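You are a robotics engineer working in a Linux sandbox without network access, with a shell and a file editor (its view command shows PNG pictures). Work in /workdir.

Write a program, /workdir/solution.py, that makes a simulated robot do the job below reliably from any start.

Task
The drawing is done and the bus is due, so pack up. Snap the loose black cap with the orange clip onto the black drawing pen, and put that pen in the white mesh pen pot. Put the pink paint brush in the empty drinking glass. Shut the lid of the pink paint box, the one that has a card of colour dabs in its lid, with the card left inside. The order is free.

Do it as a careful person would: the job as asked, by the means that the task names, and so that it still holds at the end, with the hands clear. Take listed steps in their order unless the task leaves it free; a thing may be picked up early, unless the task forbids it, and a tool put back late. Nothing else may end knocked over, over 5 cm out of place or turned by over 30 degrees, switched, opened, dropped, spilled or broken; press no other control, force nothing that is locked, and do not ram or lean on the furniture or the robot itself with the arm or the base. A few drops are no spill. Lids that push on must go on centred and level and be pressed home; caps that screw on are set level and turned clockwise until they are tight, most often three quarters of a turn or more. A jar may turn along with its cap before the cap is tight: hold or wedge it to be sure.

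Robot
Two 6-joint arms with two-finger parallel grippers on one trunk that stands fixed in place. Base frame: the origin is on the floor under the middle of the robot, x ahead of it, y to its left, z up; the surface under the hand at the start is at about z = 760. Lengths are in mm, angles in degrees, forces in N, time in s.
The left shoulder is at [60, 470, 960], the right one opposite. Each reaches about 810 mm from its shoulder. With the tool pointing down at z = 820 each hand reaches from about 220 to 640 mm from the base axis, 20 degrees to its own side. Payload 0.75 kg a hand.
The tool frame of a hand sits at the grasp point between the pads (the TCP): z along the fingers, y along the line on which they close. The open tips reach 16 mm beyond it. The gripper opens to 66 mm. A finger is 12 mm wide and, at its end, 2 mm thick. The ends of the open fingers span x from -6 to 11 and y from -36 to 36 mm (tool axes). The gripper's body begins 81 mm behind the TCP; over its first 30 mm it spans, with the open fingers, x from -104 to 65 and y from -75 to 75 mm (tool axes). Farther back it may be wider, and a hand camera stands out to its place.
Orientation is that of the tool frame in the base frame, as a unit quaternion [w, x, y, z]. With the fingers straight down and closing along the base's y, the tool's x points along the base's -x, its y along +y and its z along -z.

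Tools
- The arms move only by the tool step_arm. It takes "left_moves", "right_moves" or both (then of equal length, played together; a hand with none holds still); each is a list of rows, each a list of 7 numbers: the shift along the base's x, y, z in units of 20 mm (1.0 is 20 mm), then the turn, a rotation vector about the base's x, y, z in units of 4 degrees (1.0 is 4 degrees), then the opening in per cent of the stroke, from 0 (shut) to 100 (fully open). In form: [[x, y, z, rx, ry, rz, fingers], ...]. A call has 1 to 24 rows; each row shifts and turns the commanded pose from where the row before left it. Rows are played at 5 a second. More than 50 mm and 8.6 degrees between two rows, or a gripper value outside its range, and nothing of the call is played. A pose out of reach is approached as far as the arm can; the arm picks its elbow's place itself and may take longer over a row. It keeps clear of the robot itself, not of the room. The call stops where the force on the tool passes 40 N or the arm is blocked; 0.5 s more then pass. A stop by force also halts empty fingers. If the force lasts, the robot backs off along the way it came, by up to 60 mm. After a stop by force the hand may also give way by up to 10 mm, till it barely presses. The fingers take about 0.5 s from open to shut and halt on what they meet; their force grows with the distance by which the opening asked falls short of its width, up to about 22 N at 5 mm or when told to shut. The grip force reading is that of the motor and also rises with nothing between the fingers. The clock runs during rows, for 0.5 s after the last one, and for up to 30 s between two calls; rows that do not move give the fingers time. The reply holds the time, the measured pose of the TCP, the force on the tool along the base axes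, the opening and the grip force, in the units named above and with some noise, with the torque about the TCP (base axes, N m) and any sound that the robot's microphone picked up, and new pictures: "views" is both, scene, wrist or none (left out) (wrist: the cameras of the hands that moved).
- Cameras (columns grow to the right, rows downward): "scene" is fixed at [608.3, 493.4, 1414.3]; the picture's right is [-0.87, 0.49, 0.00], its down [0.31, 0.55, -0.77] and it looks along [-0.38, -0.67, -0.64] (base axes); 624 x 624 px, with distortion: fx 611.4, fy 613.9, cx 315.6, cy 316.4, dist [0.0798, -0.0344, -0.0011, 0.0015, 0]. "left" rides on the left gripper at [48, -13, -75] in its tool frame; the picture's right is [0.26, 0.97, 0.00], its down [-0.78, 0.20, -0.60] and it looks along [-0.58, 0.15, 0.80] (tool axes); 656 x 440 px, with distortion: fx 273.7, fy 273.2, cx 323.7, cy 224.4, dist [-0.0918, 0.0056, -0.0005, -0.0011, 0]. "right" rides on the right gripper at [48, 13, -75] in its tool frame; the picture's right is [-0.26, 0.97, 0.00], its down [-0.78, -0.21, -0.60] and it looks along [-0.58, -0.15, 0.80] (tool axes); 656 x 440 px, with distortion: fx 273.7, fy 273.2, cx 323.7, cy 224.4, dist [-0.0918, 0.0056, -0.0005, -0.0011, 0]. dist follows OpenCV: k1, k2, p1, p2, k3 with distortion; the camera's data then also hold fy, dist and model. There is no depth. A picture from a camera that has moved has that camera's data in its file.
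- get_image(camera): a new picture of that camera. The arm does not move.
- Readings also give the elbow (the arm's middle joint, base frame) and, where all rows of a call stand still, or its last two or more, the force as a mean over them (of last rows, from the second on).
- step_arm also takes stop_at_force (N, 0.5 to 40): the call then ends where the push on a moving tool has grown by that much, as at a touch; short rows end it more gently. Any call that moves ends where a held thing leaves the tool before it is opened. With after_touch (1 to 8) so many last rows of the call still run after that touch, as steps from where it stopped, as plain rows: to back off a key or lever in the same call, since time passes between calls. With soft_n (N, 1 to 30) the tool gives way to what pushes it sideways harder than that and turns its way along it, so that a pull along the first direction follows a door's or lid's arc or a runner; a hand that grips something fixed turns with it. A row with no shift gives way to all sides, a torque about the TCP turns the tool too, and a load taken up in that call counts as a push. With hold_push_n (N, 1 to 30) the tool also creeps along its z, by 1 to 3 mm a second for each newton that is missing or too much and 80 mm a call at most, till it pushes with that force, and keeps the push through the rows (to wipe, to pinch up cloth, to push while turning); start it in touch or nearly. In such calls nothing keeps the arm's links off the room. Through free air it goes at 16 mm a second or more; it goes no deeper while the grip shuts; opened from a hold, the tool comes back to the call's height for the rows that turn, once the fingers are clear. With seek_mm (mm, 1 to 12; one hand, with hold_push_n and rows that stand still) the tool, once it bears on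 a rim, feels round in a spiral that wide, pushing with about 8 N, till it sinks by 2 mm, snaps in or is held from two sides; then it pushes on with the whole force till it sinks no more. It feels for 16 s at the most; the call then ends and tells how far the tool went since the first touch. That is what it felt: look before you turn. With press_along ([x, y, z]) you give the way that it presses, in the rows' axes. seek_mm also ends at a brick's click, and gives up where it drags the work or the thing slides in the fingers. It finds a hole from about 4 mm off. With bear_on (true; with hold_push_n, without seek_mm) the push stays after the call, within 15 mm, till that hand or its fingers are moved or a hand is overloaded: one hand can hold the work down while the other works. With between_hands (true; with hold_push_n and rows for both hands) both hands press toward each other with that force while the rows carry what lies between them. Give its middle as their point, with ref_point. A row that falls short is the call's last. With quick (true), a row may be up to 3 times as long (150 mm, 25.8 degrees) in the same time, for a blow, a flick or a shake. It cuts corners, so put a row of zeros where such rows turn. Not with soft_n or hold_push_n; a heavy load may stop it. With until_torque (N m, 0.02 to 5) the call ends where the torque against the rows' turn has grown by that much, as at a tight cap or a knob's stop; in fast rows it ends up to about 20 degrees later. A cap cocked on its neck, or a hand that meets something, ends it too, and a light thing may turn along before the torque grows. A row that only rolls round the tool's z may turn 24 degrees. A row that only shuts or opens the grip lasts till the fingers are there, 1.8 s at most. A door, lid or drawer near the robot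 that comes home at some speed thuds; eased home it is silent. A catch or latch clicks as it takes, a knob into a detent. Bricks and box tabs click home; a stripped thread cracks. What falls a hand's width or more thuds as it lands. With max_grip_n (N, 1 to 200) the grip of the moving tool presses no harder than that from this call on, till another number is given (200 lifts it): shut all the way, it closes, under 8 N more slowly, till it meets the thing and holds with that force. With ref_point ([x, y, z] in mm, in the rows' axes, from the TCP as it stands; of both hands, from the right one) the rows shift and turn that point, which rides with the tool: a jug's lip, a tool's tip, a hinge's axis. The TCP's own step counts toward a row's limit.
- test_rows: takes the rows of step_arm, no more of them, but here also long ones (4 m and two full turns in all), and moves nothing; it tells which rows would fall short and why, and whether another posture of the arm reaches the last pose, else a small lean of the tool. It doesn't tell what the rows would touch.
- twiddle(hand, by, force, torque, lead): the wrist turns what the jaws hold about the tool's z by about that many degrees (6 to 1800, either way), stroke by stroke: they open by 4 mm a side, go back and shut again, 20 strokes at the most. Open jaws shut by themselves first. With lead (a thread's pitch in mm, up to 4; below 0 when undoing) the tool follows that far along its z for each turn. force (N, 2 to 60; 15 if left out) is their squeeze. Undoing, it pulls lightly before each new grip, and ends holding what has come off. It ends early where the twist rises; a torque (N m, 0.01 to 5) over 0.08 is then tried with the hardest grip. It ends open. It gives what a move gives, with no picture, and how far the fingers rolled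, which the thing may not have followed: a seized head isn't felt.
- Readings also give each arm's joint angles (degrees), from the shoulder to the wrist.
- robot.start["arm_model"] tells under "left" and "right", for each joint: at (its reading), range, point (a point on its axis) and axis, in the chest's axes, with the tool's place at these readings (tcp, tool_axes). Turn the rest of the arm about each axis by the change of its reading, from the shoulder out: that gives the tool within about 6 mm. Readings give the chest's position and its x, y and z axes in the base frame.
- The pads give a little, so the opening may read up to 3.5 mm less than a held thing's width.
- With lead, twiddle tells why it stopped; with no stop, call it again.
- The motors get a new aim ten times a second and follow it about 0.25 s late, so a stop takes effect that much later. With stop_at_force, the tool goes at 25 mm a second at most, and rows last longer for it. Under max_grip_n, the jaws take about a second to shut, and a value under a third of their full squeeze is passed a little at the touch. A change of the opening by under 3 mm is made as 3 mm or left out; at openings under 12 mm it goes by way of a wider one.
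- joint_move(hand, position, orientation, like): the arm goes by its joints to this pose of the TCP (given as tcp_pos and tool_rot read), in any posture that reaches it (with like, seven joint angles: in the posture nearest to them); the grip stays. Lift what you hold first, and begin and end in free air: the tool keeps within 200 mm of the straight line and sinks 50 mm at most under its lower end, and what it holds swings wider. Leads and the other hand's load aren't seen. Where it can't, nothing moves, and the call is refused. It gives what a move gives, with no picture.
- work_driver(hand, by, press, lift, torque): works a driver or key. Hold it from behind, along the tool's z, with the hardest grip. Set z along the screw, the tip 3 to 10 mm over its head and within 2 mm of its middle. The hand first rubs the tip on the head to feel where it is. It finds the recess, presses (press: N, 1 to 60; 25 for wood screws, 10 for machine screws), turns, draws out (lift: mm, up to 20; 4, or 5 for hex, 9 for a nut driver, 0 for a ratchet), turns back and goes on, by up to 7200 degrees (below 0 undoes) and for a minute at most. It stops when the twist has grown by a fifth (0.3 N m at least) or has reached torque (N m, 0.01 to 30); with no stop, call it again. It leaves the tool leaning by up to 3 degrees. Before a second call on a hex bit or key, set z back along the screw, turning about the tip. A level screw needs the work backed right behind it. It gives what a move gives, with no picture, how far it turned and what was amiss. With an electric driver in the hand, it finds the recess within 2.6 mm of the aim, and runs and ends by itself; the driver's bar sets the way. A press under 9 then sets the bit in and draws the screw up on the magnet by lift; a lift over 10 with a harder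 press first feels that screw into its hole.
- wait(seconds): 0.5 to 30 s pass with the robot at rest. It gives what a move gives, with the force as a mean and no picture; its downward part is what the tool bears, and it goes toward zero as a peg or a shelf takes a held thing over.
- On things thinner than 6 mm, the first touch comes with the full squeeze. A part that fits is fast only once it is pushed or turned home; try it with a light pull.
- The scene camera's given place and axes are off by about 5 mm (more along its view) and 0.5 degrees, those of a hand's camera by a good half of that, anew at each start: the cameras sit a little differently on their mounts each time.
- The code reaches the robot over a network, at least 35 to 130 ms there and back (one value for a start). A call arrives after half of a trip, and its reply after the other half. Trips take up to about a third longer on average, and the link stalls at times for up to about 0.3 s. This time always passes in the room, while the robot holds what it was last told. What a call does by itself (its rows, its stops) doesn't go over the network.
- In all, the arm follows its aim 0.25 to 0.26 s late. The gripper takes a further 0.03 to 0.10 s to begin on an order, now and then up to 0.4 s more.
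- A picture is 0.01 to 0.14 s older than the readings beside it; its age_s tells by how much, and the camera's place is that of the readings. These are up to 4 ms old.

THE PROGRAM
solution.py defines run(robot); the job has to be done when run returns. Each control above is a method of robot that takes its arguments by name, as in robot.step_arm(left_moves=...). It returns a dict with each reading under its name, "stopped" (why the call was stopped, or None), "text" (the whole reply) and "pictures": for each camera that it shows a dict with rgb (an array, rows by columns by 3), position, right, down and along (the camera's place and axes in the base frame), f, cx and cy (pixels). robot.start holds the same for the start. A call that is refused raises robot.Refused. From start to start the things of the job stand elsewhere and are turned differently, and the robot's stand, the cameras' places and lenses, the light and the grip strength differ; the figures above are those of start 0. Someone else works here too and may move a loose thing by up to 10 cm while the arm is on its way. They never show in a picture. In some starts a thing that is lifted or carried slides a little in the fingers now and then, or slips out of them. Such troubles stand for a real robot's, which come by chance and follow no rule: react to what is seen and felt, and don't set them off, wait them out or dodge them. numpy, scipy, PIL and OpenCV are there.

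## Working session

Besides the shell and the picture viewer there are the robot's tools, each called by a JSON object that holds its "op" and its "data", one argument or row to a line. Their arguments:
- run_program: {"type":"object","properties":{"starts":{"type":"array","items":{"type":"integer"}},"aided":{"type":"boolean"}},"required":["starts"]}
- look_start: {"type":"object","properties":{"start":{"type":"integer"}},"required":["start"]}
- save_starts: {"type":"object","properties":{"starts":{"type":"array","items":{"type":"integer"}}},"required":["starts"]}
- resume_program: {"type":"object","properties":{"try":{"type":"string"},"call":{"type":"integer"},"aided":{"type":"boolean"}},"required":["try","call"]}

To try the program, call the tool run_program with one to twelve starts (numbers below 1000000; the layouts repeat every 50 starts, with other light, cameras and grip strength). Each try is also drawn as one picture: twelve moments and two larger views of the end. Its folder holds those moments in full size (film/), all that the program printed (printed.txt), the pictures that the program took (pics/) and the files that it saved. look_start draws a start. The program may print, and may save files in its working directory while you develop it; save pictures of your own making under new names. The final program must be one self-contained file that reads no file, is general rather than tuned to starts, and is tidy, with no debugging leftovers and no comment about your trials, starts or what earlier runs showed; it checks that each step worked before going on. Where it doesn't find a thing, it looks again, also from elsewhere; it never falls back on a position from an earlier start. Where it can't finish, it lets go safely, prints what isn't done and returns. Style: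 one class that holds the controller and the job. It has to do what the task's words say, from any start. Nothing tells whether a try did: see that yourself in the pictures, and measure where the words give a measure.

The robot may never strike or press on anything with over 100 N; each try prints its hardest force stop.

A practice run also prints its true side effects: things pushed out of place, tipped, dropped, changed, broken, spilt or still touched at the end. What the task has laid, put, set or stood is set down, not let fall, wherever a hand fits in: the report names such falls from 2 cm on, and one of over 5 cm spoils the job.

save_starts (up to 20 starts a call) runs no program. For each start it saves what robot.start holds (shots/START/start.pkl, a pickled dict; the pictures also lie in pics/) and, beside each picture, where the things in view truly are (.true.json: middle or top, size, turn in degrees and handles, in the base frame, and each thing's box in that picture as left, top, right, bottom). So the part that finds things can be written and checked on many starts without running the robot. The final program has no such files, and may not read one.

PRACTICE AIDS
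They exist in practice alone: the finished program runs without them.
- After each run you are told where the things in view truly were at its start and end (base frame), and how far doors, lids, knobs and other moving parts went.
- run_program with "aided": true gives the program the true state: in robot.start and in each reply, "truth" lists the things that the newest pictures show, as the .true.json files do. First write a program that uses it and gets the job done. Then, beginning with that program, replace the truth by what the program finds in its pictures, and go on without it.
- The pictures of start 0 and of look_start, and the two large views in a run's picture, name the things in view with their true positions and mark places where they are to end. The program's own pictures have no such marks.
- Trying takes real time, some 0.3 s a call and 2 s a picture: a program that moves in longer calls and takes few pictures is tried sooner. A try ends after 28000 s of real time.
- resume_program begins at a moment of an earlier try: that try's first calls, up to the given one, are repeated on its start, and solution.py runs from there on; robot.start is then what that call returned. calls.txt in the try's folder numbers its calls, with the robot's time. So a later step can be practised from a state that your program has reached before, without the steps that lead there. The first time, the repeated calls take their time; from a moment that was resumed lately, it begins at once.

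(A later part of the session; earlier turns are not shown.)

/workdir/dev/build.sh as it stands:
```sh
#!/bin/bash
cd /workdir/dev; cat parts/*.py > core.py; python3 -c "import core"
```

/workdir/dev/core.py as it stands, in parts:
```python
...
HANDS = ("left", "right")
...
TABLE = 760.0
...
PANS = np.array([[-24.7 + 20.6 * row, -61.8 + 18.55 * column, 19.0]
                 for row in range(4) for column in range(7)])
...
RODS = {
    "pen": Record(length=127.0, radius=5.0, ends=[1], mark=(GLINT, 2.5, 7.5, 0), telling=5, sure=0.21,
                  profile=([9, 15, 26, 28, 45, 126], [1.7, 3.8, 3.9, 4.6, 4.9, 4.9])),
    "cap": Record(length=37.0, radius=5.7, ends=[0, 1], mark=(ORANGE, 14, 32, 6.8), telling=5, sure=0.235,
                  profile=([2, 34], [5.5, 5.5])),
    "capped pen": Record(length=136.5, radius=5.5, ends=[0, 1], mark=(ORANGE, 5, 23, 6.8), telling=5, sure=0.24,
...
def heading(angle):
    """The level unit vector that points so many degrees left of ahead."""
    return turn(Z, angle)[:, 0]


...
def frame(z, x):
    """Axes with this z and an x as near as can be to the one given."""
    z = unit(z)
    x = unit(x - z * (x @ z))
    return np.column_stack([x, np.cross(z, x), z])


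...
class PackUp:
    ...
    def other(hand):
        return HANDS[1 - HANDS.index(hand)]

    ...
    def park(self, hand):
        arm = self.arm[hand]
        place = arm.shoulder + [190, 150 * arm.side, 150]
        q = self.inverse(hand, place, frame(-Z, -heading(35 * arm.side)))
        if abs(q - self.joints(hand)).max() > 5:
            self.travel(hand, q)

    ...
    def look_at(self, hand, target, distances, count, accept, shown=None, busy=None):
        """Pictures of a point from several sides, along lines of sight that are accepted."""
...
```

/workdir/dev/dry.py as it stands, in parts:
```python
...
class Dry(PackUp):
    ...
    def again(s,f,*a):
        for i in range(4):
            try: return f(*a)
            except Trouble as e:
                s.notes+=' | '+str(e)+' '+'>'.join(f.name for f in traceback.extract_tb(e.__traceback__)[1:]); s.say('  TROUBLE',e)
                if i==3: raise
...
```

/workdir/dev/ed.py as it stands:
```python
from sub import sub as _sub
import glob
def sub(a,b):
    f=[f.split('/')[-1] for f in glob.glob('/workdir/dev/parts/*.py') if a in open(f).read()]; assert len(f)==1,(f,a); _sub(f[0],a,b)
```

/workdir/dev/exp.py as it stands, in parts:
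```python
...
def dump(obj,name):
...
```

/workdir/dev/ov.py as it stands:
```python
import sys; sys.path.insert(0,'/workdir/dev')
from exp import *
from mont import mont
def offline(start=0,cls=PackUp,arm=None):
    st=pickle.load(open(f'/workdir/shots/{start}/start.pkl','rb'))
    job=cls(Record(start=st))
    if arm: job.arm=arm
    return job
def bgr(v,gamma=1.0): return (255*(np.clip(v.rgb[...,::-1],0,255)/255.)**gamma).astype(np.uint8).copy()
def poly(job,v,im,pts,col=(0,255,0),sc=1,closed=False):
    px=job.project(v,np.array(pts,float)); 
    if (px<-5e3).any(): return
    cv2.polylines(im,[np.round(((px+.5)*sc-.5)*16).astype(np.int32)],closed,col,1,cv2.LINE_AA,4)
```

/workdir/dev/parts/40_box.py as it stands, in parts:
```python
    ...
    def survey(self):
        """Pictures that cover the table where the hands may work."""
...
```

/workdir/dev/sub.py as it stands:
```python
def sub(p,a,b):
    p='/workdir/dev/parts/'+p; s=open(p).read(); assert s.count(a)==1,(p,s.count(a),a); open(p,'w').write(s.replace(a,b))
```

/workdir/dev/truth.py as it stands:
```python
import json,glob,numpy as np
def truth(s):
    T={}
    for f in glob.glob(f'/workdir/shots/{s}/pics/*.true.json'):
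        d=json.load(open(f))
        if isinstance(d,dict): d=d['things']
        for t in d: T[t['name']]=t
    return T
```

```bash
cd /workdir/dev; export OMP_NUM_THREADS=1; cat > dry2.py <<'EOF'
"""Dry run on made-up layouts, with things moved by someone."""
from dry import *
OFFS=[(400,80),(450,80),(400,130),(450,130),(400,230),(450,280),(400,180),(450,180),(450,230),(400,280),(400,30),(350,130),(500,130),(350,80),(350,230),(500,230),(450,30),(400,330)]
def segd(p,c,yaw,L): a=heading(yaw)[:2]; t=np.clip((p-c)@a,-L/2,L/2); return np.linalg.norm(p-c-t*a)
def free(pot,glass,brush,yaw):
    pen=np.array([80.,-183]); a=heading(yaw)[:2]; pts=[brush+t*a for t in np.linspace(-95,95,20)]
    if np.linalg.norm(pot-glass)<90: return False
    for v in (pot,glass):
        if segd(v,pen,90,127)<48 or segd(v,brush,yaw,190)<48 or v[1]>-125 or v[0]<-70 or v[0]>185: return False
    if min(segd(p,pen,90,127) for p in pts)<15 or max(p[1] for p in pts)>-115 or min(p[0] for p in pts)<-125: return False
    return True
class Synth(Dry):
    def setup(s,k):
        r=np.random.default_rng(k); s.number=k; s.state=dict(s.state); s.out=[]; s.rows=0; s.looks=0
        b=np.array(OFFS[k%6] if k%2 else OFFS[r.integers(len(OFFS))],float)
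        if k%2: b=np.array(OFFS[r.integers(6)],float)
        while True:
            pot=np.array([160.,-210]) if r.random()<.5 else r.uniform([140,-345],[147,-135]); glass=r.uniform([-15,-510],[143,-300]); brush=r.uniform([-98,-385],[46,-200]); yaw=r.uniform(-180,180)
            if free(pot,glass,brush,yaw) and glass[1]+b[1]>-410: break
        s.moved=r.choice(['pot','glass','brush','none'])
        for _ in range(1000):
            d=r.uniform(50,100)*heading(r.uniform(0,360))[:2]; new=[p+d*(n==s.moved) for n,p in (('pot',pot),('glass',glass),('brush',brush))]
            if free(*new,yaw): pot,glass,brush=new; break
        s.text='pot %s glass %s brush %s %.0f moved %s'%(pot.round(),glass.round(),brush.round(),yaw,s.moved)
        s.box=Record(place=np.r_[b,TABLE],yaw=0.,lid=112.7); x,y=b; s.lane=Record(front=x-60,left=y+210,right=y-640)
        s.counts=[]
        for hand in HANDS:
            s.park(s.other(hand)); n=[]
            for d in ((190,320),(280,400),(360,480)):
                if sum(n)<8: n.append(len(s.look_at(hand,s.box.place+PANS.mean(0),d,9,lambda t:t[2]<-.6 and t[0]>-.15)))
            s.counts.append(n)
        s.counts.append(len(s.survey()))
        for n,p in (('pot',pot),('glass',glass)): s.vessels[n]=Record(place=np.r_[b+p,TABLE],score=1)
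        def lying(n,c,yaw): a=heading(yaw); return Record(name=n,end=np.r_[b+c,TABLE+RODS[n].radius]-a*RODS[n].length/2,axes=frame(a,-Z),score=1,sure=False)
        s.rods['pen']=lying('pen',[80,-183],90); s.rods['brush']=lying('brush',brush,yaw)
        s.rods['cap']=Record(name='cap',end=s.box.place+[-10,-101,0],axes=frame(Z,-Y),score=1,sure=False)
        return s
def one(k):
    t0=time.process_time(); job=offline(k%45,Synth); res='OK'
    try: job.setup(k); [job.again(*a) for a in ((job.shut_lid,),(job.cap_pen,),(job.stow,'capped pen','pot'),(job.stow,'brush','glass'))]; res+=job.notes
    except Trouble as e: res='TROUBLE '+str(e)+' '+'>'.join(f.name for f in traceback.extract_tb(e.__traceback__)); pickle.dump({k:v for k,v in vars(job).items() if k not in('robot',)},open('/tmp/dry%d.pkl'%k,'wb'))
    except Exception: res=traceback.format_exc()
    return '%d box %s %s %s: %s  blind %d rows %d cpu %.0f'%(k,job.box.place[:2],job.text,job.counts,res,job.blind,job.rows,time.process_time()-t0),job.out
if __name__=='__main__':
    from multiprocessing import Pool
    v=sys.argv[1]=='v'; a=sys.argv[2:]; starts=range(*map(int,a[0].split(':'))) if ':' in a[0] else list(map(int,a))
    for head,out in Pool(2).imap(one,starts):
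        print(head,flush=True)
        if v: print('\n'.join(out))
EOF
nohup python3 dry2.py q 1000:1080 > /tmp/dry2_a.txt 2>&1 &
sleep 560; cat /tmp/dry2_a.txt
```

```text
1000 box [450. 130.] pot [ 145. -156.] glass [ 139. -478.] brush [  64. -326.] -174 moved brush [[9], [9], 10]: OK  blind 0 rows 1781 cpu 57
1001 box [450. 280.] pot [ 160. -210.] glass [  27. -309.] brush [ -38. -321.] 140 moved brush [[9], [9], 10]: OK  blind 0 rows 1782 cpu 74
1002 box [400.  30.] pot [ 160. -210.] glass [ 133. -475.] brush [ -49. -282.] -113 moved glass [[9], [9], 10]: OK  blind 0 rows 1972 cpu 70
1003 box [450.  80.] pot [ 184. -264.] glass [  19. -480.] brush [   4. -225.] -40 moved pot [[9], [9], 10]: OK  blind 0 rows 2039 cpu 67
1004 box [350.  80.] pot [ 148. -133.] glass [   7. -430.] brush [  -9. -230.] -135 moved pot [[9], [9], 10]: OK  blind 0 rows 1708 cpu 59
1005 box [400. 130.] pot [ 162. -154.] glass [ 117. -305.] brush [ -75. -293.] 78 moved pot [[9], [9], 10]: OK  blind 0 rows 1701 cpu 55
1006 box [400. 280.] pot [ 142. -295.] glass [ 160. -496.] brush [ -40. -319.] 63 moved glass [[9], [9], 10]: OK  blind 0 rows 1851 cpu 74
1007 box [400.  80.] pot [ 160. -281.] glass [ 114. -408.] brush [  18. -281.] 170 moved pot [[9], [9], 10]: OK  blind 0 rows 1951 cpu 67
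1008 box [400. 180.] pot [ 182. -172.] glass [ 140. -333.] brush [ -41. -381.] -83 moved pot [[9], [9], 10]: OK  blind 0 rows 1817 cpu 55
1009 box [400. 230.] pot [ 149. -147.] glass [ -11. -478.] brush [  36. -374.] 92 moved pot [[9], [9], 10]: OK  blind 0 rows 1965 cpu 55
1010 box [500. 130.] pot [ 161. -208.] glass [ 119. -353.] brush [ -39. -280.] -150 moved pot [[9], [9], 10]: OK  blind 0 rows 1939 cpu 61
1011 box [450.  80.] pot [ 140. -268.] glass [   5. -372.] brush [ -98. -228.] -91 moved glass [[9], [9], 10]: OK  blind 0 rows 1949 cpu 66
1012 box [350.  80.] pot [ 160. -210.] glass [  51. -415.] brush [ -49. -211.] -119 moved glass [[9], [9], 10]: OK  blind 0 rows 1870 cpu 68
1013 box [400.  80.] pot [ 160. -210.] glass [  91. -416.] brush [   5. -341.] 9 moved none [[9], [9], 10]: OK  blind 0 rows 2046 cpu 65
1014 box [400.  30.] pot [ 145. -247.] glass [ -58. -414.] brush [ -12. -351.] 12 moved glass [[9], [9], 10]: OK  blind 0 rows 1904 cpu 67
1015 box [450. 130.] pot [ 144. -325.] glass [ -13. -413.] brush [ -47. -257.] -67 moved glass [[9], [9], 10]: OK  blind 0 rows 1994 cpu 65
```

```bash
sleep 575; tail -n +17 /tmp/dry2_a.txt | cut -c1-260
```

```text
1016 box [350. 130.] pot [ 160. -289.] glass [  41. -508.] brush [   8. -279.] 138 moved pot [[9], [9], 10]: OK  blind 0 rows 2009 cpu 70
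1017 box [450. 280.] pot [ 147. -219.] glass [  -4. -422.] brush [ -10. -298.] -67 moved none [[9], [9], 10]: OK  blind 0 rows 1922 cpu 70
1018 box [450.  30.] pot [ 160. -210.] glass [ 123. -339.] brush [-102. -252.] -76 moved brush [[9], [9], 10]: OK  blind 0 rows 1910 cpu 76
1019 box [400. 130.] pot [ 142. -139.] glass [  59. -336.] brush [ -67. -255.] -83 moved pot [[9], [9], 10]: OK  blind 0 rows 1834 cpu 59
1020 box [500. 230.] pot [ 145. -162.] glass [  23. -445.] brush [ -58. -292.] -116 moved brush [[9], [9], 10]: OK  blind 0 rows 1908 cpu 65
1021 box [450.  80.] pot [ 160. -210.] glass [  69. -455.] brush [ -73. -209.] 73 moved glass [[9], [9], 10]: OK  blind 0 rows 1926 cpu 65
1022 box [500. 230.] pot [ 163. -249.] glass [ 121. -363.] brush [ -75. -253.] 92 moved pot [[9], [9], 10]: OK  blind 0 rows 2164 cpu 80
1023 box [450.  80.] pot [ 146. -188.] glass [  53. -390.] brush [ -85. -336.] 73 moved glass [[9], [9], 10]: OK | the hands cannot meet to pass the pen on cap_pen>fetch>hand_over  blind 0 rows 2115 cpu 78
1024 box [400.  30.] pot [ 160. -210.] glass [  77. -376.] brush [  -8. -377.] 139 moved glass [[9], [9], 10]: OK  blind 0 rows 1925 cpu 69
1025 box [400. 230.] pot [ 147. -266.] glass [ 140. -458.] brush [  -7. -340.] 55 moved none [[9], [9], 10]: OK  blind 0 rows 1828 cpu 58
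1026 box [350. 130.] pot [  91. -300.] glass [  75. -407.] brush [ -36. -353.] 70 moved pot [[9], [9], 10]: OK  blind 0 rows 2047 cpu 69
1027 box [450. 130.] pot [ 176. -155.] glass [  67. -324.] brush [ -64. -284.] 110 moved pot [[9], [9], 10]: OK  blind 0 rows 1942 cpu 62
1028 box [400.  30.] pot [ 160. -210.] glass [ 125. -343.] brush [ -10. -244.] -45 moved none [[9], [9], 10]: OK  blind 0 rows 2026 cpu 68
1029 box [450. 130.] pot [ 160. -210.] glass [ 133. -487.] brush [  10. -273.] -54 moved none [[9], [9], 10]: OK  blind 0 rows 2105 cpu 64
1030 box [400. 180.] pot [ 138. -126.] glass [ 113. -389.] brush [  45. -256.] -74 moved pot [[9], [9], 10]: OK  blind 0 rows 1862 cpu 59
1031 box [450. 280.] pot [ 160. -210.] glass [ 100. -433.] brush [ -77. -262.] 77 moved brush [[9], [9], 10]: OK  blind 0 rows 1803 cpu 68
1032 box [450. 180.] pot [ 160. -210.] glass [ 142. -360.] brush [ -11. -318.] -168 moved none [[9], [9], 10]: OK  blind 0 rows 2086 cpu 67
1033 box [450. 130.] pot [ 146. -214.] glass [  73. -324.] brush [ -11. -332.] -37 moved none [[9], [9], 10]: OK  blind 0 rows 2093 cpu 82
```

```bash
sleep 575; grep -c box /tmp/dry2_a.txt
```

```text
50
```

```bash
sleep 575; grep -c box /tmp/dry2_a.txt; grep -v ': OK  blind 0' /tmp/dry2_a.txt | cut -c1-400
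```

```text
67
1023 box [450.  80.] pot [ 146. -188.] glass [  53. -390.] brush [ -85. -336.] 73 moved glass [[9], [9], 10]: OK | the hands cannot meet to pass the pen on cap_pen>fetch>hand_over  blind 0 rows 2115 cpu 78
1062 box [500. 230.] pot [ 160. -210.] glass [ 106. -435.] brush [   9. -317.] 178 moved brush [[9], [9], 10]: OK | the right hand does not reach the pot stow>lower_into  blind 0 rows 2380 cpu 93
```

```bash
sleep 440; grep -c box /tmp/dry2_a.txt; grep -v ': OK  blind 0' /tmp/dry2_a.txt | cut -c1-400; grep -v '\[\[9\], \[9\], 10\]' /tmp/dry2_a.txt | cut -c1-200; pgrep -f dry2 | wc -l
```

```text
80
1023 box [450.  80.] pot [ 146. -188.] glass [  53. -390.] brush [ -85. -336.] 73 moved glass [[9], [9], 10]: OK | the hands cannot meet to pass the pen on cap_pen>fetch>hand_over  blind 0 rows 2115 cpu 78
1062 box [500. 230.] pot [ 160. -210.] glass [ 106. -435.] brush [   9. -317.] 178 moved brush [[9], [9], 10]: OK | the right hand does not reach the pot stow>lower_into  blind 0 rows 2380 cpu 93
0
```

```bash
cd /workdir/dev; export OMP_NUM_THREADS=1; cat > /tmp/e.py <<'EOF'
from ed import sub
sub('"""How far spheres keep from wherever someone might move the vessels."""','"""How far spheres keep from the vessels, allowing for their having moved since they were last seen."""')
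EOF
PYTHONPATH=. python3 /tmp/e.py; bash build.sh; rm -rf parts_v11; cp -r parts parts_v11; cd ..; printf "import sys; sys.path.insert(0,'/workdir/dev')\nfrom trial import *\ndef run(robot): Trial(Spy(robot)).work()\n" > solution.py; df -h /workdir | tail -1; du -sh runs
```

```text
/dev/vda        252G   20G   62G  25% /
19G	runs
```

{"op": "run_program", "data": {
  "starts": [200,201,202,203,204,205,206,207,208,209],
  "aided": true
}}

```text
start 200: the program ran to its end; ended at 741 s after 341 calls; force stops 0; side effects: none; picture: runs/051_start200/film.png
truly, at the start (base frame, mm): black drawing pen middle [480.0, -103.0, 765.0], turned 0.0 degrees; pen pot middle [560.0, -130.0, 809.0], turned -90.0 degrees; round paint brush middle [390.0, -248.0, 763.0], turned -69.0 degrees; drinking glass middle [484.0, -276.0, 813.0], turned 173.0 degrees; new paint box lid middle [489.0, 80.0, 836.0], turned to 112.7 degrees (shut 0.0, open 185.0); new olive paint pan middle [375.0, 74.0, 775.0], turned -90.0 degrees; new sepia paint pan middle [375.0, 55.0, 775.0], turned -90.0 degrees; new umber paint pan middle [375.0, 92.0, 775.0], turned -90.0 degrees; new slate paint pan middle [375.0, 37.0, 775.0], turned -90.0 degrees; colour swatch card middle [487.0, 80.0, 834.0], turned -90.0 degrees; new sap green paint pan middle [375.0, 111.0, 775.0], turned -90.0 degrees; new black paint pan middle [375.0, 18.0, 775.0], turned -90.0 degrees; new sienna paint pan middle [375.0, 130.0, 775.0], turned -90.0 degrees; new turquoise paint pan middle [396.0, 74.0, 775.0], turned -90.0 degrees; new mint green paint pan middle [396.0, 55.0, 775.0], turned -90.0 degrees; new indigo paint pan middle [396.0, 92.0, 775.0], turned -90.0 degrees
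truly, at the end (base frame, mm): black drawing pen middle [570.0, -130.0, 827.0], turned 89.0 degrees; pen pot middle [560.0, -130.0, 809.0], turned -90.0 degrees; round paint brush middle [507.0, -275.0, 852.0], turned -8.0 degrees; drinking glass middle [486.0, -275.0, 813.0], turned 174.0 degrees; new paint box lid middle [398.0, 82.0, 788.0], turned to -0.0 degrees (shut 0.0, open 185.0); glass water jug middle [459.0, 447.0, 873.0], turned -90.0 degrees; desk lamp plug middle [390.0, -410.0, 772.0], turned -90.0 degrees; desk lamp cord middle [340.0, -532.0, 767.0]; new paint box middle [399.0, 82.0, 771.0], turned -90.0 degrees
truly, parts that move: new paint box lid turns from 0 (shut) to 185 (open) degrees: 112.7 at the start, -0 to 112.7 on the way, -0 at the end; pocket journal cover turns from 0 (shut) to 180 (open) degrees: 180 at the start, 180 to 180 on the way, 180 at the end; top sketchbook page turns from 0 (shut) to 178 (open) degrees: -0 at the start, -0 to -0 on the way, -0 at the end; used paint box lid turns from 0 (shut) to 185 (open) degrees: 183.2 at the start, 183.2 to 183.2 on the way, 183.2 at the end

start 201: the program ran to its end; ended at 771 s after 336 calls; force stops 0; side effects: none; picture: runs/051_start201/film.png
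truly, at the start (base frame, mm): black drawing pen middle [530.0, -103.0, 765.0], turned 0.0 degrees; pen pot middle [610.0, -130.0, 809.0], turned -90.0 degrees; round paint brush middle [449.0, -195.0, 763.0], turned 128.0 degrees; drinking glass middle [553.0, -400.0, 813.0], turned -123.0 degrees; new paint box lid middle [539.0, 80.0, 836.0], turned to 112.7 degrees (shut 0.0, open 185.0); new sepia paint pan middle [425.0, 55.0, 775.0], turned -90.0 degrees; new slate paint pan middle [425.0, 37.0, 775.0], turned -90.0 degrees; new olive paint pan middle [425.0, 74.0, 775.0], turned -90.0 degrees; new black paint pan middle [425.0, 18.0, 775.0], turned -90.0 degrees; new umber paint pan middle [425.0, 92.0, 775.0], turned -90.0 degrees; new sap green paint pan middle [425.0, 111.0, 775.0], turned -90.0 degrees; new sienna paint pan middle [425.0, 130.0, 775.0], turned -90.0 degrees; new mint green paint pan middle [446.0, 55.0, 775.0], turned -90.0 degrees; new cobalt paint pan middle [446.0, 37.0, 775.0], turned -90.0 degrees; new turquoise paint pan middle [446.0, 74.0, 775.0], turned -90.0 degrees; black pen cap middle [440.0, -21.0, 778.0], turned -90.0 degrees
truly, at the end (base frame, mm): black drawing pen middle [600.0, -148.0, 833.0], turned -137.0 degrees; pen pot middle [610.0, -130.0, 809.0], turned -90.0 degrees; round paint brush middle [560.0, -421.0, 852.0], turned -84.0 degrees; drinking glass middle [553.0, -400.0, 813.0], turned -123.0 degrees; new paint box lid middle [447.0, 81.0, 788.0], turned to -0.0 degrees (shut 0.0, open 185.0); desk lamp plug middle [440.0, -410.0, 772.0], turned -90.0 degrees; desk lamp cord middle [390.0, -532.0, 767.0]
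truly, parts that move: new paint box lid turns from 0 (shut) to 185 (open) degrees: 112.7 at the start, -0 to 112.8 on the way, -0 at the end; desk lamp switch slides from 0 (shut) to 2 (open) mm: -0 at the start, -0 to -0 on the way, -0 at the end; pocket journal cover turns from 0 (shut) to 180 (open) degrees: 180 at the start, 180 to 180 on the way, 180 at the end; used paint box lid turns from 0 (shut) to 185 (open) degrees: 183.2 at the start, 183.2 to 183.2 on the way, 183.2 at the end; top sketchbook page turns from 0 (shut) to 178 (open) degrees: -0 at the start, -0 to -0 on the way, -0 at the end

start 202: the program ran to its end; ended at 694 s after 318 calls; force stops 0; side effects: none; picture: runs/051_start202/film.png
truly, at the start (base frame, mm): black drawing pen middle [480.0, 47.0, 765.0], turned 0.0 degrees; pen pot middle [547.0, 14.0, 809.0], turned -4.0 degrees; round paint brush middle [396.0, -59.0, 763.0], turned 53.0 degrees; drinking glass middle [526.0, -100.0, 813.0], turned -63.0 degrees; new paint box lid middle [489.0, 230.0, 836.0], turned to 112.7 degrees (shut 0.0, open 185.0); colour swatch card middle [487.0, 230.0, 834.0], turned -90.0 degrees; new sienna paint pan middle [375.0, 280.0, 775.0], turned -90.0 degrees; new teal paint pan middle [396.0, 280.0, 775.0], turned -90.0 degrees; new sap green paint pan middle [375.0, 261.0, 775.0], turned -90.0 degrees; new sky blue paint pan middle [396.0, 261.0, 775.0], turned -90.0 degrees; new rose red paint pan middle [416.0, 280.0, 775.0], turned -90.0 degrees; new umber paint pan middle [375.0, 242.0, 775.0], turned -90.0 degrees; new vermilion paint pan middle [416.0, 261.0, 775.0], turned -90.0 degrees; new indigo paint pan middle [396.0, 242.0, 775.0], turned -90.0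 degrees; new sand paint pan middle [437.0, 280.0, 775.0], turned -90.0 degrees; new magenta paint pan middle [416.0, 242.0, 775.0], turned -90.0 degrees
truly, at the end (base frame, mm): black drawing pen middle [543.0, 16.0, 820.0], turned 53.0 degrees; pen pot middle [547.0, 14.0, 809.0], turned -4.0 degrees; round paint brush middle [535.0, -81.0, 851.0], turned 66.0 degrees; drinking glass middle [526.0, -100.0, 813.0], turned -63.0 degrees; new paint box lid middle [398.0, 230.0, 788.0], turned to -0.0 degrees (shut 0.0, open 185.0); desk lamp cord middle [340.0, -382.0, 767.0]; desk lamp plug middle [390.0, -260.0, 772.0], turned -90.0 degrees; new paint box middle [399.0, 230.0, 771.0], turned -90.0 degrees; rosemary sprig middle [438.0, 594.0, 884.0], turned -91.0 degrees; rosemary sprig middle [441.0, 565.0, 879.0], turned -85.0 degrees; rosemary sprig middle [458.0, 561.0, 833.0], turned -90.0 degrees; glass water jug middle [459.0, 597.0, 873.0], turned -90.0 degrees; desk lamp middle [479.0, -590.0, 988.0], turned 110.0 degrees; desk lamp switch middle [395.0, -571.0, 782.0], slid to -0.0 (shut 0.0, open 2.0)
truly, parts that move: new paint box lid turns from 0 (shut) to 185 (open) degrees: 112.7 at the start, -0 to 112.7 on the way, -0 at the end; pocket journal cover turns from 0 (shut) to 180 (open) degrees: 180 at the start, 180 to 180 on the way, 180 at the end; top sketchbook page turns from 0 (shut) to 178 (open) degrees: -0 at the start, -0 to -0 on the way, -0 at the end; used paint box lid turns from 0 (shut) to 185 (open) degrees: 183.2 at the start, 183.2 to 183.2 on the way, 183.2 at the end; desk lamp switch slides from 0 (shut) to 2 (open) mm: -0 at the start, -0 to -0 on the way, -0 at the end

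start 203: the program ran to its end; ended at 761 s after 346 calls; force stops 0; side effects: none; picture: runs/051_start203/film.png
truly, at the start (base frame, mm): black drawing pen middle [480.0, -103.0, 765.0], turned 0.0 degrees; pen pot middle [560.0, -130.0, 809.0], turned -90.0 degrees; round paint brush middle [339.0, -243.0, 763.0], turned 72.0 degrees; drinking glass middle [449.0, -241.0, 813.0], turned -38.0 degrees; new paint box lid middle [489.0, 80.0, 836.0], turned to 112.7 degrees (shut 0.0, open 185.0); new olive paint pan middle [375.0, 74.0, 775.0], turned -90.0 degrees; new umber paint pan middle [375.0, 92.0, 775.0], turned -90.0 degrees; new sepia paint pan middle [375.0, 55.0, 775.0], turned -90.0 degrees; new sap green paint pan middle [375.0, 111.0, 775.0], turned -90.0 degrees; new slate paint pan middle [375.0, 37.0, 775.0], turned -90.0 degrees; new sienna paint pan middle [375.0, 130.0, 775.0], turned -90.0 degrees; new black paint pan middle [375.0, 18.0, 775.0], turned -90.0 degrees; new turquoise paint pan middle [396.0, 74.0, 775.0], turned -90.0 degrees; new indigo paint pan middle [396.0, 92.0, 775.0], turned -90.0 degrees; colour swatch card middle [487.0, 80.0, 834.0], turned -90.0 degrees; new mint green paint pan middle [396.0, 55.0, 775.0], turned -90.0 degrees
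truly, at the end (base frame, mm): black drawing pen middle [577.0, -132.0, 831.0], turned 145.0 degrees; pen pot middle [560.0, -130.0, 809.0], turned -90.0 degrees; round paint brush middle [436.0, -261.0, 853.0], turned -96.0 degrees; drinking glass middle [449.0, -241.0, 813.0], turned -38.0 degrees; new paint box lid middle [398.0, 81.0, 788.0], turned to -0.0 degrees (shut 0.0, open 185.0); rosemary sprig middle [438.0, 444.0, 884.0], turned -91.0 degrees; rosemary sprig middle [441.0, 415.0, 879.0], turned -85.0 degrees; glass water jug middle [459.0, 447.0, 873.0], turned -90.0 degrees; desk lamp plug middle [390.0, -410.0, 772.0], turned -90.0 degrees; desk lamp cord middle [340.0, -532.0, 767.0]; new paint box middle [399.0, 81.0, 771.0], turned -90.0 degrees
truly, parts that move: new paint box lid turns from 0 (shut) to 185 (open) degrees: 112.7 at the start, -0 to 112.7 on the way, -0 at the end; pocket journal cover turns from 0 (shut) to 180 (open) degrees: 180 at the start, 180 to 180 on the way, 180 at the end; top sketchbook page turns from 0 (shut) to 178 (open) degrees: -0 at the start, -0 to -0 on the way, -0 at the end; used paint box lid turns from 0 (shut) to 185 (open) degrees: 183.2 at the start, 183.2 to 183.2 on the way, 183.2 at the end
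Trouble: the cap is no longer where it was

start 204: the program ran to its end; ended at 681 s after 333 calls; force stops 0; side effects: none; picture: runs/051_start204/film.png
truly, at the start (base frame, mm): black drawing pen middle [480.0, -53.0, 765.0], turned 0.0 degrees; pen pot middle [560.0, -80.0, 809.0], turned -90.0 degrees; round paint brush middle [324.0, -149.0, 763.0], turned 103.0 degrees; drinking glass middle [507.0, -198.0, 813.0], turned -49.0 degrees; new paint box lid middle [489.0, 130.0, 836.0], turned to 112.7 degrees (shut 0.0, open 185.0); colour swatch card middle [487.0, 130.0, 834.0], turned -90.0 degrees; new umber paint pan middle [375.0, 142.0, 775.0], turned -90.0 degrees; new sap green paint pan middle [375.0, 161.0, 775.0], turned -90.0 degrees; new olive paint pan middle [375.0, 124.0, 775.0], turned -90.0 degrees; new sienna paint pan middle [375.0, 180.0, 775.0], turned -90.0 degrees; new sepia paint pan middle [375.0, 105.0, 775.0], turned -90.0 degrees; new indigo paint pan middle [396.0, 142.0, 775.0], turned -90.0 degrees; new sky blue paint pan middle [396.0, 161.0, 775.0], turned -90.0 degrees; new turquoise paint pan middle [396.0, 124.0, 775.0], turned -90.0 degrees; new teal paint pan middle [396.0, 180.0, 775.0], turned -90.0 degrees; new slate paint pan middle [375.0, 87.0, 775.0], turned -90.0 degrees
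truly, at the end (base frame, mm): black drawing pen middle [577.0, -88.0, 832.0], turned -168.0 degrees; pen pot middle [560.0, -80.0, 809.0], turned -90.0 degrees; round paint brush middle [500.0, -177.0, 852.0], turned 98.0 degrees; drinking glass middle [507.0, -198.0, 813.0], turned -49.0 degrees; new paint box lid middle [398.0, 132.0, 788.0], turned to -0.0 degrees (shut 0.0, open 185.0); rosemary sprig middle [438.0, 494.0, 884.0], turned -91.0 degrees; rosemary sprig middle [441.0, 465.0, 879.0], turned -85.0 degrees; desk lamp plug middle [390.0, -360.0, 772.0], turned -90.0 degrees; glass water jug middle [459.0, 497.0, 873.0], turned -90.0 degrees; desk lamp cord middle [340.0, -481.0, 767.0]; new paint box middle [399.0, 132.0, 771.0], turned -90.0 degrees
truly, parts that move: new paint box lid turns from 0 (shut) to 185 (open) degrees: 112.7 at the start, -0 to 112.7 on the way, -0 at the end; pocket journal cover turns from 0 (shut) to 180 (open) degrees: 180 at the start, 180 to 180 on the way, 180 at the end; used paint box lid turns from 0 (shut) to 185 (open) degrees: 183.2 at the start, 183.2 to 183.2 on the way, 183.2 at the end; top sketchbook page turns from 0 (shut) to 178 (open) degrees: -0 at the start, -0 to -0 on the way, -0 at the end

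start 205: the program ran to its end; ended at 717 s after 329 calls; force stops 0; side effects: none; picture: runs/051_start205/film.png
truly, at the start (base frame, mm): black drawing pen middle [530.0, -53.0, 765.0], turned 0.0 degrees; pen pot middle [610.0, -80.0, 809.0], turned -90.0 degrees; round paint brush middle [400.0, -162.0, 763.0], turned -31.0 degrees; drinking glass middle [557.0, -227.0, 813.0], turned 82.0 degrees; new paint box lid middle [539.0, 130.0, 836.0], turned to 112.7 degrees (shut 0.0, open 185.0); new olive paint pan middle [425.0, 124.0, 775.0], turned -90.0 degrees; new sepia paint pan middle [425.0, 105.0, 775.0], turned -90.0 degrees; new umber paint pan middle [425.0, 142.0, 775.0], turned -90.0 degrees; new slate paint pan middle [425.0, 87.0, 775.0], turned -90.0 degrees; new sap green paint pan middle [425.0, 161.0, 775.0], turned -90.0 degrees; new black paint pan middle [425.0, 68.0, 775.0], turned -90.0 degrees; new sienna paint pan middle [425.0, 180.0, 775.0], turned -90.0 degrees; new turquoise paint pan middle [446.0, 124.0, 775.0], turned -90.0 degrees; new mint green paint pan middle [446.0, 105.0, 775.0], turned -90.0 degrees; colour swatch card middle [537.0, 130.0, 834.0], turned -90.0 degrees; new indigo paint pan middle [446.0, 142.0, 775.0], turned -90.0 degrees
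truly, at the end (base frame, mm): black drawing pen middle [605.0, -61.0, 833.0], turned -41.0 degrees; pen pot middle [610.0, -80.0, 809.0], turned -90.0 degrees; round paint brush middle [540.0, -249.0, 859.0], turned -121.0 degrees; drinking glass middle [557.0, -227.0, 813.0], turned 82.0 degrees; new paint box lid middle [448.0, 131.0, 788.0], turned to -0.0 degrees (shut 0.0, open 185.0); rosemary sprig middle [488.0, 494.0, 884.0], turned -91.0 degrees; rosemary sprig middle [491.0, 465.0, 879.0], turned -85.0 degrees; desk lamp plug middle [440.0, -360.0, 772.0], turned -90.0 degrees; glass water jug middle [509.0, 497.0, 873.0], turned -90.0 degrees; desk lamp cord middle [390.0, -481.0, 767.0]; new paint box middle [448.0, 131.0, 771.0], turned -90.0 degrees
truly, parts that move: new paint box lid turns from 0 (shut) to 185 (open) degrees: 112.7 at the start, -0 to 112.7 on the way, -0 at the end; desk lamp switch slides from 0 (shut) to 2 (open) mm: -0 at the start, -0 to -0 on the way, -0 at the end; pocket journal cover turns from 0 (shut) to 180 (open) degrees: 180 at the start, 180 to 180 on the way, 180 at the end; top sketchbook page turns from 0 (shut) to 178 (open) degrees: -0 at the start, -0 to -0 on the way, -0 at the end; used paint box lid turns from 0 (shut) to 185 (open) degrees: 183.2 at the start, 183.2 to 183.2 on the way, 183.2 at the end

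start 206: the program ran to its end; ended at 739 s after 346 calls; force stops 0; side effects: none; picture: runs/051_start206/film.png
truly, at the start (base frame, mm): black drawing pen middle [480.0, -53.0, 765.0], turned 0.0 degrees; pen pot middle [560.0, -80.0, 809.0], turned -90.0 degrees; round paint brush middle [444.0, -224.0, 763.0], turned 72.0 degrees; drinking glass middle [530.0, -250.0, 813.0], turned -90.0 degrees; new paint box lid middle [489.0, 130.0, 836.0], turned to 112.7 degrees (shut 0.0, open 185.0); black pen cap middle [390.0, 29.0, 778.0], turned -90.0 degrees; new slate paint pan middle [375.0, 87.0, 775.0], turned -90.0 degrees; new black paint pan middle [375.0, 68.0, 775.0], turned -90.0 degrees; new sepia paint pan middle [375.0, 105.0, 775.0], turned -90.0 degrees; new olive paint pan middle [375.0, 124.0, 775.0], turned -90.0 degrees; colour swatch card middle [487.0, 130.0, 834.0], turned -90.0 degrees; new umber paint pan middle [375.0, 142.0, 775.0], turned -90.0 degrees; new cobalt paint pan middle [396.0, 87.0, 775.0], turned -90.0 degrees; new deep green paint pan middle [396.0, 68.0, 775.0], turned -90.0 degrees; new mint green paint pan middle [396.0, 105.0, 775.0], turned -90.0 degrees; new sap green paint pan middle [375.0, 161.0, 775.0], turned -90.0 degrees
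truly, at the end (base frame, mm): black drawing pen middle [579.0, -81.0, 832.0], turned -35.0 degrees; pen pot middle [560.0, -80.0, 809.0], turned -90.0 degrees; round paint brush middle [547.0, -263.0, 851.0], turned -33.0 degrees; drinking glass middle [530.0, -250.0, 813.0], turned -90.0 degrees; new paint box lid middle [398.0, 131.0, 788.0], turned to -0.0 degrees (shut 0.0, open 185.0); desk lamp plug middle [390.0, -360.0, 772.0], turned -90.0 degrees; glass water jug middle [459.0, 497.0, 873.0], turned -90.0 degrees; desk lamp cord middle [340.0, -481.0, 767.0]; new paint box middle [399.0, 131.0, 771.0], turned -90.0 degrees
truly, parts that move: new paint box lid turns from 0 (shut) to 185 (open) degrees: 112.7 at the start, -0 to 112.7 on the way, -0 at the end; desk lamp switch slides from 0 (shut) to 2 (open) mm: -0 at the start, -0 to -0 on the way, -0 at the end; pocket journal cover turns from 0 (shut) to 180 (open) degrees: 180 at the start, 180 to 180 on the way, 180 at the end; top sketchbook page turns from 0 (shut) to 178 (open) degrees: -0 at the start, -0 to -0 on the way, -0 at the end; used paint box lid turns from 0 (shut) to 185 (open) degrees: 183.2 at the start, 183.2 to 183.2 on the way, 183.2 at the end

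start 207: the program ran to its end; ended at 755 s after 330 calls; force stops 0; side effects: none; picture: runs/051_start207/film.png
truly, at the start (base frame, mm): black drawing pen middle [480.0, -53.0, 765.0], turned 0.0 degrees; pen pot middle [545.0, -66.0, 809.0], turned 91.0 degrees; round paint brush middle [403.0, -171.0, 763.0], turned -12.0 degrees; drinking glass middle [506.0, -291.0, 813.0], turned 111.0 degrees; new paint box lid middle [489.0, 130.0, 836.0], turned to 112.7 degrees (shut 0.0, open 185.0); colour swatch card middle [487.0, 130.0, 834.0], turned -90.0 degrees; new umber paint pan middle [375.0, 142.0, 775.0], turned -90.0 degrees; new olive paint pan middle [375.0, 124.0, 775.0], turned -90.0 degrees; new sap green paint pan middle [375.0, 161.0, 775.0], turned -90.0 degrees; new sepia paint pan middle [375.0, 105.0, 775.0], turned -90.0 degrees; new sienna paint pan middle [375.0, 180.0, 775.0], turned -90.0 degrees; new slate paint pan middle [375.0, 87.0, 775.0], turned -90.0 degrees; new indigo paint pan middle [396.0, 142.0, 775.0], turned -90.0 degrees; new turquoise paint pan middle [396.0, 124.0, 775.0], turned -90.0 degrees; new sky blue paint pan middle [396.0, 161.0, 775.0], turned -90.0 degrees; new mint green paint pan middle [396.0, 105.0, 775.0], turned -90.0 degrees
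truly, at the end (base frame, mm): black drawing pen middle [539.0, -67.0, 820.0], turned -173.0 degrees; pen pot middle [545.0, -66.0, 809.0], turned 91.0 degrees; round paint brush middle [526.0, -299.0, 852.0], turned -33.0 degrees; drinking glass middle [506.0, -291.0, 813.0], turned 111.0 degrees; new paint box lid middle [397.0, 131.0, 788.0], turned to -0.0 degrees (shut 0.0, open 185.0); desk lamp plug middle [390.0, -360.0, 772.0], turned -90.0 degrees; glass water jug middle [459.0, 497.0, 873.0], turned -90.0 degrees; desk lamp cord middle [340.0, -481.0, 767.0]; new paint box middle [398.0, 131.0, 771.0], turned -90.0 degrees
truly, parts that move: new paint box lid turns from 0 (shut) to 185 (open) degrees: 112.7 at the start, 0 to 112.7 on the way, -0 at the end; desk lamp switch slides from 0 (shut) to 2 (open) mm: -0 at the start, -0 to -0 on the way, -0 at the end; pocket journal cover turns from 0 (shut) to 180 (open) degrees: 180 at the start, 180 to 180 on the way, 180 at the end; top sketchbook page turns from 0 (shut) to 178 (open) degrees: -0 at the start, -0 to -0 on the way, -0 at the end; used paint box lid turns from 0 (shut) to 185 (open) degrees: 183.2 at the start, 183.2 to 183.2 on the way, 183.2 at the end

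start 208: the program ran to its end; ended at 696 s after 333 calls; force stops 1, the hardest at 40 N; side effects: none; picture: runs/051_start208/film.png
truly, at the start (base frame, mm): black drawing pen middle [480.0, -103.0, 765.0], turned 0.0 degrees; pen pot middle [560.0, -130.0, 809.0], turned -90.0 degrees; round paint brush middle [368.0, -185.0, 763.0], turned -104.0 degrees; drinking glass middle [484.0, -346.0, 813.0], turned -163.0 degrees; new paint box lid middle [489.0, 80.0, 836.0], turned to 112.7 degrees (shut 0.0, open 185.0); new sepia paint pan middle [375.0, 55.0, 775.0], turned -90.0 degrees; new slate paint pan middle [375.0, 37.0, 775.0], turned -90.0 degrees; new olive paint pan middle [375.0, 74.0, 775.0], turned -90.0 degrees; new black paint pan middle [375.0, 18.0, 775.0], turned -90.0 degrees; new umber paint pan middle [375.0, 92.0, 775.0], turned -90.0 degrees; new sap green paint pan middle [375.0, 111.0, 775.0], turned -90.0 degrees; new mint green paint pan middle [396.0, 55.0, 775.0], turned -90.0 degrees; colour swatch card middle [487.0, 80.0, 834.0], turned -90.0 degrees; new cobalt paint pan middle [396.0, 37.0, 775.0], turned -90.0 degrees; new turquoise paint pan middle [396.0, 74.0, 775.0], turned -90.0 degrees; black pen cap middle [390.0, -21.0, 778.0], turned -90.0 degrees
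truly, at the end (base frame, mm): black drawing pen middle [560.0, -111.0, 832.0], turned -138.0 degrees; pen pot middle [560.0, -130.0, 809.0], turned -90.0 degrees; round paint brush middle [508.0, -406.0, 852.0], turned -117.0 degrees; drinking glass middle [519.0, -387.0, 813.0], turned -160.0 degrees; new paint box lid middle [398.0, 81.0, 788.0], turned to -0.0 degrees (shut 0.0, open 185.0); glass water jug middle [459.0, 447.0, 873.0], turned -90.0 degrees; desk lamp plug middle [390.0, -410.0, 772.0], turned -90.0 degrees; desk lamp cord middle [340.0, -532.0, 767.0]; new paint box middle [398.0, 81.0, 771.0], turned -90.0 degrees
truly, parts that move: new paint box lid turns from 0 (shut) to 185 (open) degrees: 112.7 at the start, -0 to 112.7 on the way, -0 at the end; desk lamp switch slides from 0 (shut) to 2 (open) mm: -0 at the start, -0 to -0 on the way, -0 at the end; pocket journal cover turns from 0 (shut) to 180 (open) degrees: 180 at the start, 180 to 180 on the way, 180 at the end; top sketchbook page turns from 0 (shut) to 178 (open) degrees: -0 at the start, -0 to -0 on the way, -0 at the end; used paint box lid turns from 0 (shut) to 185 (open) degrees: 183.2 at the start, 183.2 to 183.2 on the way, 183.2 at the end

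start 209: the program ran to its end; ended at 817 s after 354 calls; force stops 0; side effects: none; picture: runs/051_start209/film.png
truly, at the start (base frame, mm): black drawing pen middle [480.0, -53.0, 765.0], turned 0.0 degrees; pen pot middle [540.0, -189.0, 809.0], turned -12.0 degrees; round paint brush middle [371.0, -96.0, 763.0], turned 94.0 degrees; drinking glass middle [478.0, -312.0, 813.0], turned 98.0 degrees; new paint box lid middle [489.0, 130.0, 836.0], turned to 112.7 degrees (shut 0.0, open 185.0); colour swatch card middle [487.0, 130.0, 834.0], turned -90.0 degrees; new sepia paint pan middle [375.0, 105.0, 775.0], turned -90.0 degrees; new olive paint pan middle [375.0, 124.0, 775.0], turned -90.0 degrees; new slate paint pan middle [375.0, 87.0, 775.0], turned -90.0 degrees; new umber paint pan middle [375.0, 142.0, 775.0], turned -90.0 degrees; new black paint pan middle [375.0, 68.0, 775.0], turned -90.0 degrees; new mint green paint pan middle [396.0, 105.0, 775.0], turned -90.0 degrees; new turquoise paint pan middle [396.0, 124.0, 775.0], turned -90.0 degrees; new cobalt paint pan middle [396.0, 87.0, 775.0], turned -90.0 degrees; new sap green paint pan middle [375.0, 161.0, 775.0], turned -90.0 degrees; new indigo paint pan middle [396.0, 142.0, 775.0], turned -90.0 degrees
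truly, at the end (base frame, mm): black drawing pen middle [560.0, -193.0, 833.0], turned 169.0 degrees; pen pot middle [540.0, -189.0, 809.0], turned -11.0 degrees; round paint brush middle [496.0, -324.0, 852.0], turned -21.0 degrees; drinking glass middle [478.0, -312.0, 813.0], turned 98.0 degrees; new paint box lid middle [399.0, 130.0, 788.0], turned to -0.0 degrees (shut 0.0, open 185.0); desk lamp plug middle [390.0, -360.0, 772.0], turned -90.0 degrees; desk lamp cord middle [340.0, -482.0, 767.0]; new paint box middle [400.0, 130.0, 771.0], turned -90.0 degrees
truly, parts that move: new paint box lid turns from 0 (shut) to 185 (open) degrees: 112.7 at the start, -0 to 112.7 on the way, -0 at the end; pocket journal cover turns from 0 (shut) to 180 (open) degrees: 180 at the start, 180 to 180 on the way, 180 at the end; desk lamp switch slides from 0 (shut) to 2 (open) mm: -0 at the start, -0 to -0 on the way, -0 at the end; top sketchbook page turns from 0 (shut) to 178 (open) degrees: -0 at the start, -0 to -0 on the way, -0 at the end; used paint box lid turns from 0 (shut) to 185 (open) degrees: 183.2 at the start, 183.2 to 183.2 on the way, 183.2 at the end
Trouble: no clear way for the right arm
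```

```bash
cd /workdir; cp dev/core.py solution.py; ls runs | tail -12; for k in 203 205 208 209; do echo == $k; grep -E 'TROUBLE|FAILED|MOVED|stopped|stands in|let go|hover moved True|check.*True|inspect brush|plan_stow' runs/051_start$k/out.txt | cut -c1-230; done; du -sh runs/* | sort -h | tail -5
```

```text
049_start78
049_start92
051_start200
051_start201
051_start202
051_start203
051_start204
051_start205
051_start206
051_start207
051_start208
051_start209
== 203
153 t300   hover moved True 0.06 [-0.2 -1.   0. ]
153 t300 TROUBLE cap_pen : Trouble('the cap is no longer where it was')
229 t494   plan_stow left None
260 t590   plan_stow right (45, array([ -11.,   17., -180.]))
271 t615   plan_stow right (45, array([  -8.,   17., -175.]))
281 t629   let go right capped pen [774.0, 899.0] err [-0.6  1.  -2.4] tilt 17/162
288 t636   stands in True 0.75
321 t711   plan_stow right (45, array([-65.,  17., 124.]))
331 t734   inspect brush 36.9 2 | was along 138.1 off 5.7 slant 121.0 err [ 1.  -2.3 -2.2] tilt 73/105 | now along 138.1 off 7.1 slant 122.2 err [ 2.3 -0.4 -1.7] tilt 72/105
331 t734   plan_stow right (45, array([-59.,  17., 124.]))
337 t745   let go right brush [771.0, 956.0] err [ 0.9  0.4 -1.4] tilt 73/104
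340 t749     ~ MOVED brush [-7.  3. -5.] to [450.0, -263.0, 852.0] 121
344 t751   stands in True 0.80
346 t761     ~ MOVED brush [-14.   2.   1.] to [436.0, -261.0, 853.0] 115
== 205
212 t460   plan_stow left None
241 t544   plan_stow right (39, array([108.,  12., -39.]))
252 t570   plan_stow right (40, array([112.,  11., -47.]))
258 t580   let go right capped pen [773.0, 900.0] err [-0.1 -0.5 -1.9] tilt 11/169
265 t587   stands in True 0.64
300 t661   plan_stow right (45, array([-88.,  17., -92.]))
310 t685   inspect brush 14.5 2 | was along 124.7 off 5.7 slant -101.7 err [-2.9 -1.  -1.1] tilt 73/92 | now along 132.4 off 8.3 slant -105.0 err [ 1.7  1.2 -8. ] tilt 73/92
310 t685   plan_stow right (45, array([-91.,  17., -97.]))
319 t698   let go right brush [779.0, 963.0] err [ 0.9  1.3 -8.4] tilt 73/88
322 t703     ~ MOVED brush [-17.   2.  -1.] to [540.0, -249.0, 859.0] 97
326 t706   stands in True 0.72
== 208
71 t140     ~ MOVED glass [ 31. -37.   0.] to [515.0, -383.0, 813.0] 0
73 t141     ~ MOVED glass [ 4. -4.  0.] to [519.0, -387.0, 813.0] 0
214 t456   plan_stow left None
241 t526   plan_stow right (45, array([  85.,   17., -180.]))
252 t549   plan_stow right (45, array([  79.,   17., -177.]))
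261 t560   let go right capped pen [773.0, 898.0] err [0.5 1.  0. ] tilt 17/163
268 t567   stands in True 0.55
  [call 302 t 639.7 ] stopped in row 1 (right hand): the force on the tool passed its limit at 40 N (the readings are from after the stop); the commanded pose is now the measured one
305 t644   plan_stow right (45, array([-109.,   17., -142.]))
317 t670   inspect brush 4.7 2 | was along 128.0 off 5.3 slant -95.1 err [ 0.9 -0.9  1.8] tilt 73/78 | now along 130.4 off 5.1 slant -97.3 err [ 1.5 -1.3 -0.5] tilt 75/78
317 t670   plan_stow right (45, array([-116.,   17., -138.]))
324 t680   let go right brush [772.0, 956.0] err [ 1.3 -0.6 -0.9] tilt 73/77
331 t687   stands in True 0.53
== 209
228 t507   plan_stow left None
253 t589   plan_stow right (45, array([-11.,  17.,   0.]))
265 t619   plan_stow right (45, array([-13.,  17.,   0.]))
273 t631   let go right capped pen [773.0, 899.0] err [ 0.7  0.7 -3. ] tilt 16/166
280 t638   stands in True 0.74
311 t701   plan_stow right (45, array([ -38.,   17., -169.]))
316 t718 TROUBLE stow brush glass : Trouble('no clear way for the right arm')
328 t755   plan_stow right (45, array([ -30.,   17., -152.]))
328 t755   plan_stow right (45, array([ -27.,   17., -180.]))
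338 t788   inspect brush 16.3 2 | was along 135.6 off 5.3 slant -88.5 err [-1.6  1.9 -0.3] tilt 73/79 | now along 133.5 off 5.0 slant -92.4 err [1.1 0.5 1.5] tilt 77/79
338 t788   plan_stow right (45, array([ -22.,   17., -179.]))
345 t799   let go right brush [769.0, 954.0] err [1.  0.8 2.1] tilt 73/76
352 t806   stands in True 0.44
395M	runs/039_start50
411M	runs/033_start3
420M	runs/030_start0
482M	runs/041_start57
582M	runs/039_start51
```

```bash
cd /workdir; grep -n -B12 -A6 'stopped in row' runs/051_start208/out.txt | cut -c1-250; sed -n 296,306p runs/051_start208/calls.txt | cut -c1-330; echo; grep -n -B10 -A8 'TROUBLE' runs/051_start209/out.txt | cut -c1-220
```

```text
47-261 t560     check pot False lr here 0.25 seen 0.5 around 0.25 seen 0.5
48-261 t560   let go right capped pen [773.0, 898.0] err [0.5 1.  0. ] tilt 17/163
49-268 t567   stands in True 0.55
50-268 t567 DONE stow capped pen pot
51-state saved at call 268 t 567.3
52-282 t599 found glass 0.34 [-0.5 -1.6] 3 views
53-282 t599     check pot False rrr here 0.24 seen 1.0 around 0.25 seen 1.0
54-282 t599     check glass False rrr here 0.40 seen 3.0 around 0.40 seen 3.0
55-292 t622     check pot False rrr here 0.40 seen 3.0 around 0.40 seen 3.0
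56-292 t622 found brush 0.68 err [-0.1 -0.8  0.8] tilt 0/1 3 views
57-292 t622   pick brush right [ 0.9  0.6  0.2 -0.   0.8] score 39 [ 39.  25. 115.   4.  36. -41.]
58-298 t635   hover moved False 0.48 [1.1 2.9 0. ]
59:  [call 302 t 639.7 ] stopped in row 1 (right hand): the force on the tool passed its limit at 40 N (the readings are from after the stop); the commanded pose is now the measured one
60-302 t640     grip right 7.7 tip z 0.2 drift [-1.6 -2.2 -0.3]
61-305 t644   picked along 128.0 off 5.3 slant -95.1 width 5.8
62-305 t644   plan_stow right (45, array([-109.,   17., -142.]))
63-311 t660   watcher [('left', 439, 24)]
64-317 t670     check glass False lr here 0.20 seen 1.0 around 0.31 seen 0.6
65-317 t670   inspect brush 4.7 2 | was along 128.0 off 5.3 slant -95.1 err [ 0.9 -0.9  1.8] tilt 73/78 | now along 130.4 off 5.1 slant -97.3 err [ 1.5 -1.3 -0.5] tilt 75/78
296 633.6 s step_arm
297 634.6 s wait
298 634.7 s get_image
299 637.2 s step_arm
300 638.1 s step_arm
301 638.9 s step_arm
302 639.7 s step_arm
303 640.7 s joint_move
304 642.0 s step_arm
305 643.5 s step_arm
306 651.0 s step_arm

51-291 t659 found glass 0.32 [1.6 0.5] 3 views
52-291 t659     check pot False rrr here 0.43 seen 2.3 around 0.44 seen 2.3
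53-291 t659     check glass False rrr here 0.37 seen 3.0 around 0.37 seen 3.0
54-301 t686 found brush 0.70 err [0.7 1.1 0.8] tilt 0/1 3 views
55-301 t686   pick brush right [ 0.7  0.8  0.1 -0.2  0.1] score 38 [ 53.  44.  77.   0.  57. 139.]
56-305 t692   hover moved False 0.42 [ 0. -4.  0.]
57-309 t697     grip right 5.5 tip z 0.1 drift [1.7 1.2 0.5]
58-311 t701   picked along 135.6 off 5.3 slant -88.5 width 5.5
59-311 t701   plan_stow right (45, array([ -38.,   17., -169.]))
60-316 t718   watcher [('left', 276, 27)]
61:316 t718 TROUBLE stow brush glass : Trouble('no clear way for the right arm')
62-322 t744     ~ SLID brush right [2.4 0.5 2.9] down is [-0.1  0.4  0.9]
63-326 t754     ~ SLID brush right [-4.3  1.3  0.7] down is [0.5 0.4 0.8]
64-328 t755 found glass 0.31 [1.6 0.5] 3 views
65-328 t755     check pot False rrr here 0.38 seen 0.9 around 0.38 seen 0.9
66-328 t755     check glass False rrr here 0.37 seen 2.5 around 0.37 seen 2.5
67-328 t755   plan_stow right (45, array([ -30.,   17., -152.]))
68-328 t755   plan_stow right (45, array([ -27.,   17., -180.]))
69-332 t778   watcher [('left', 281, 29)]
```

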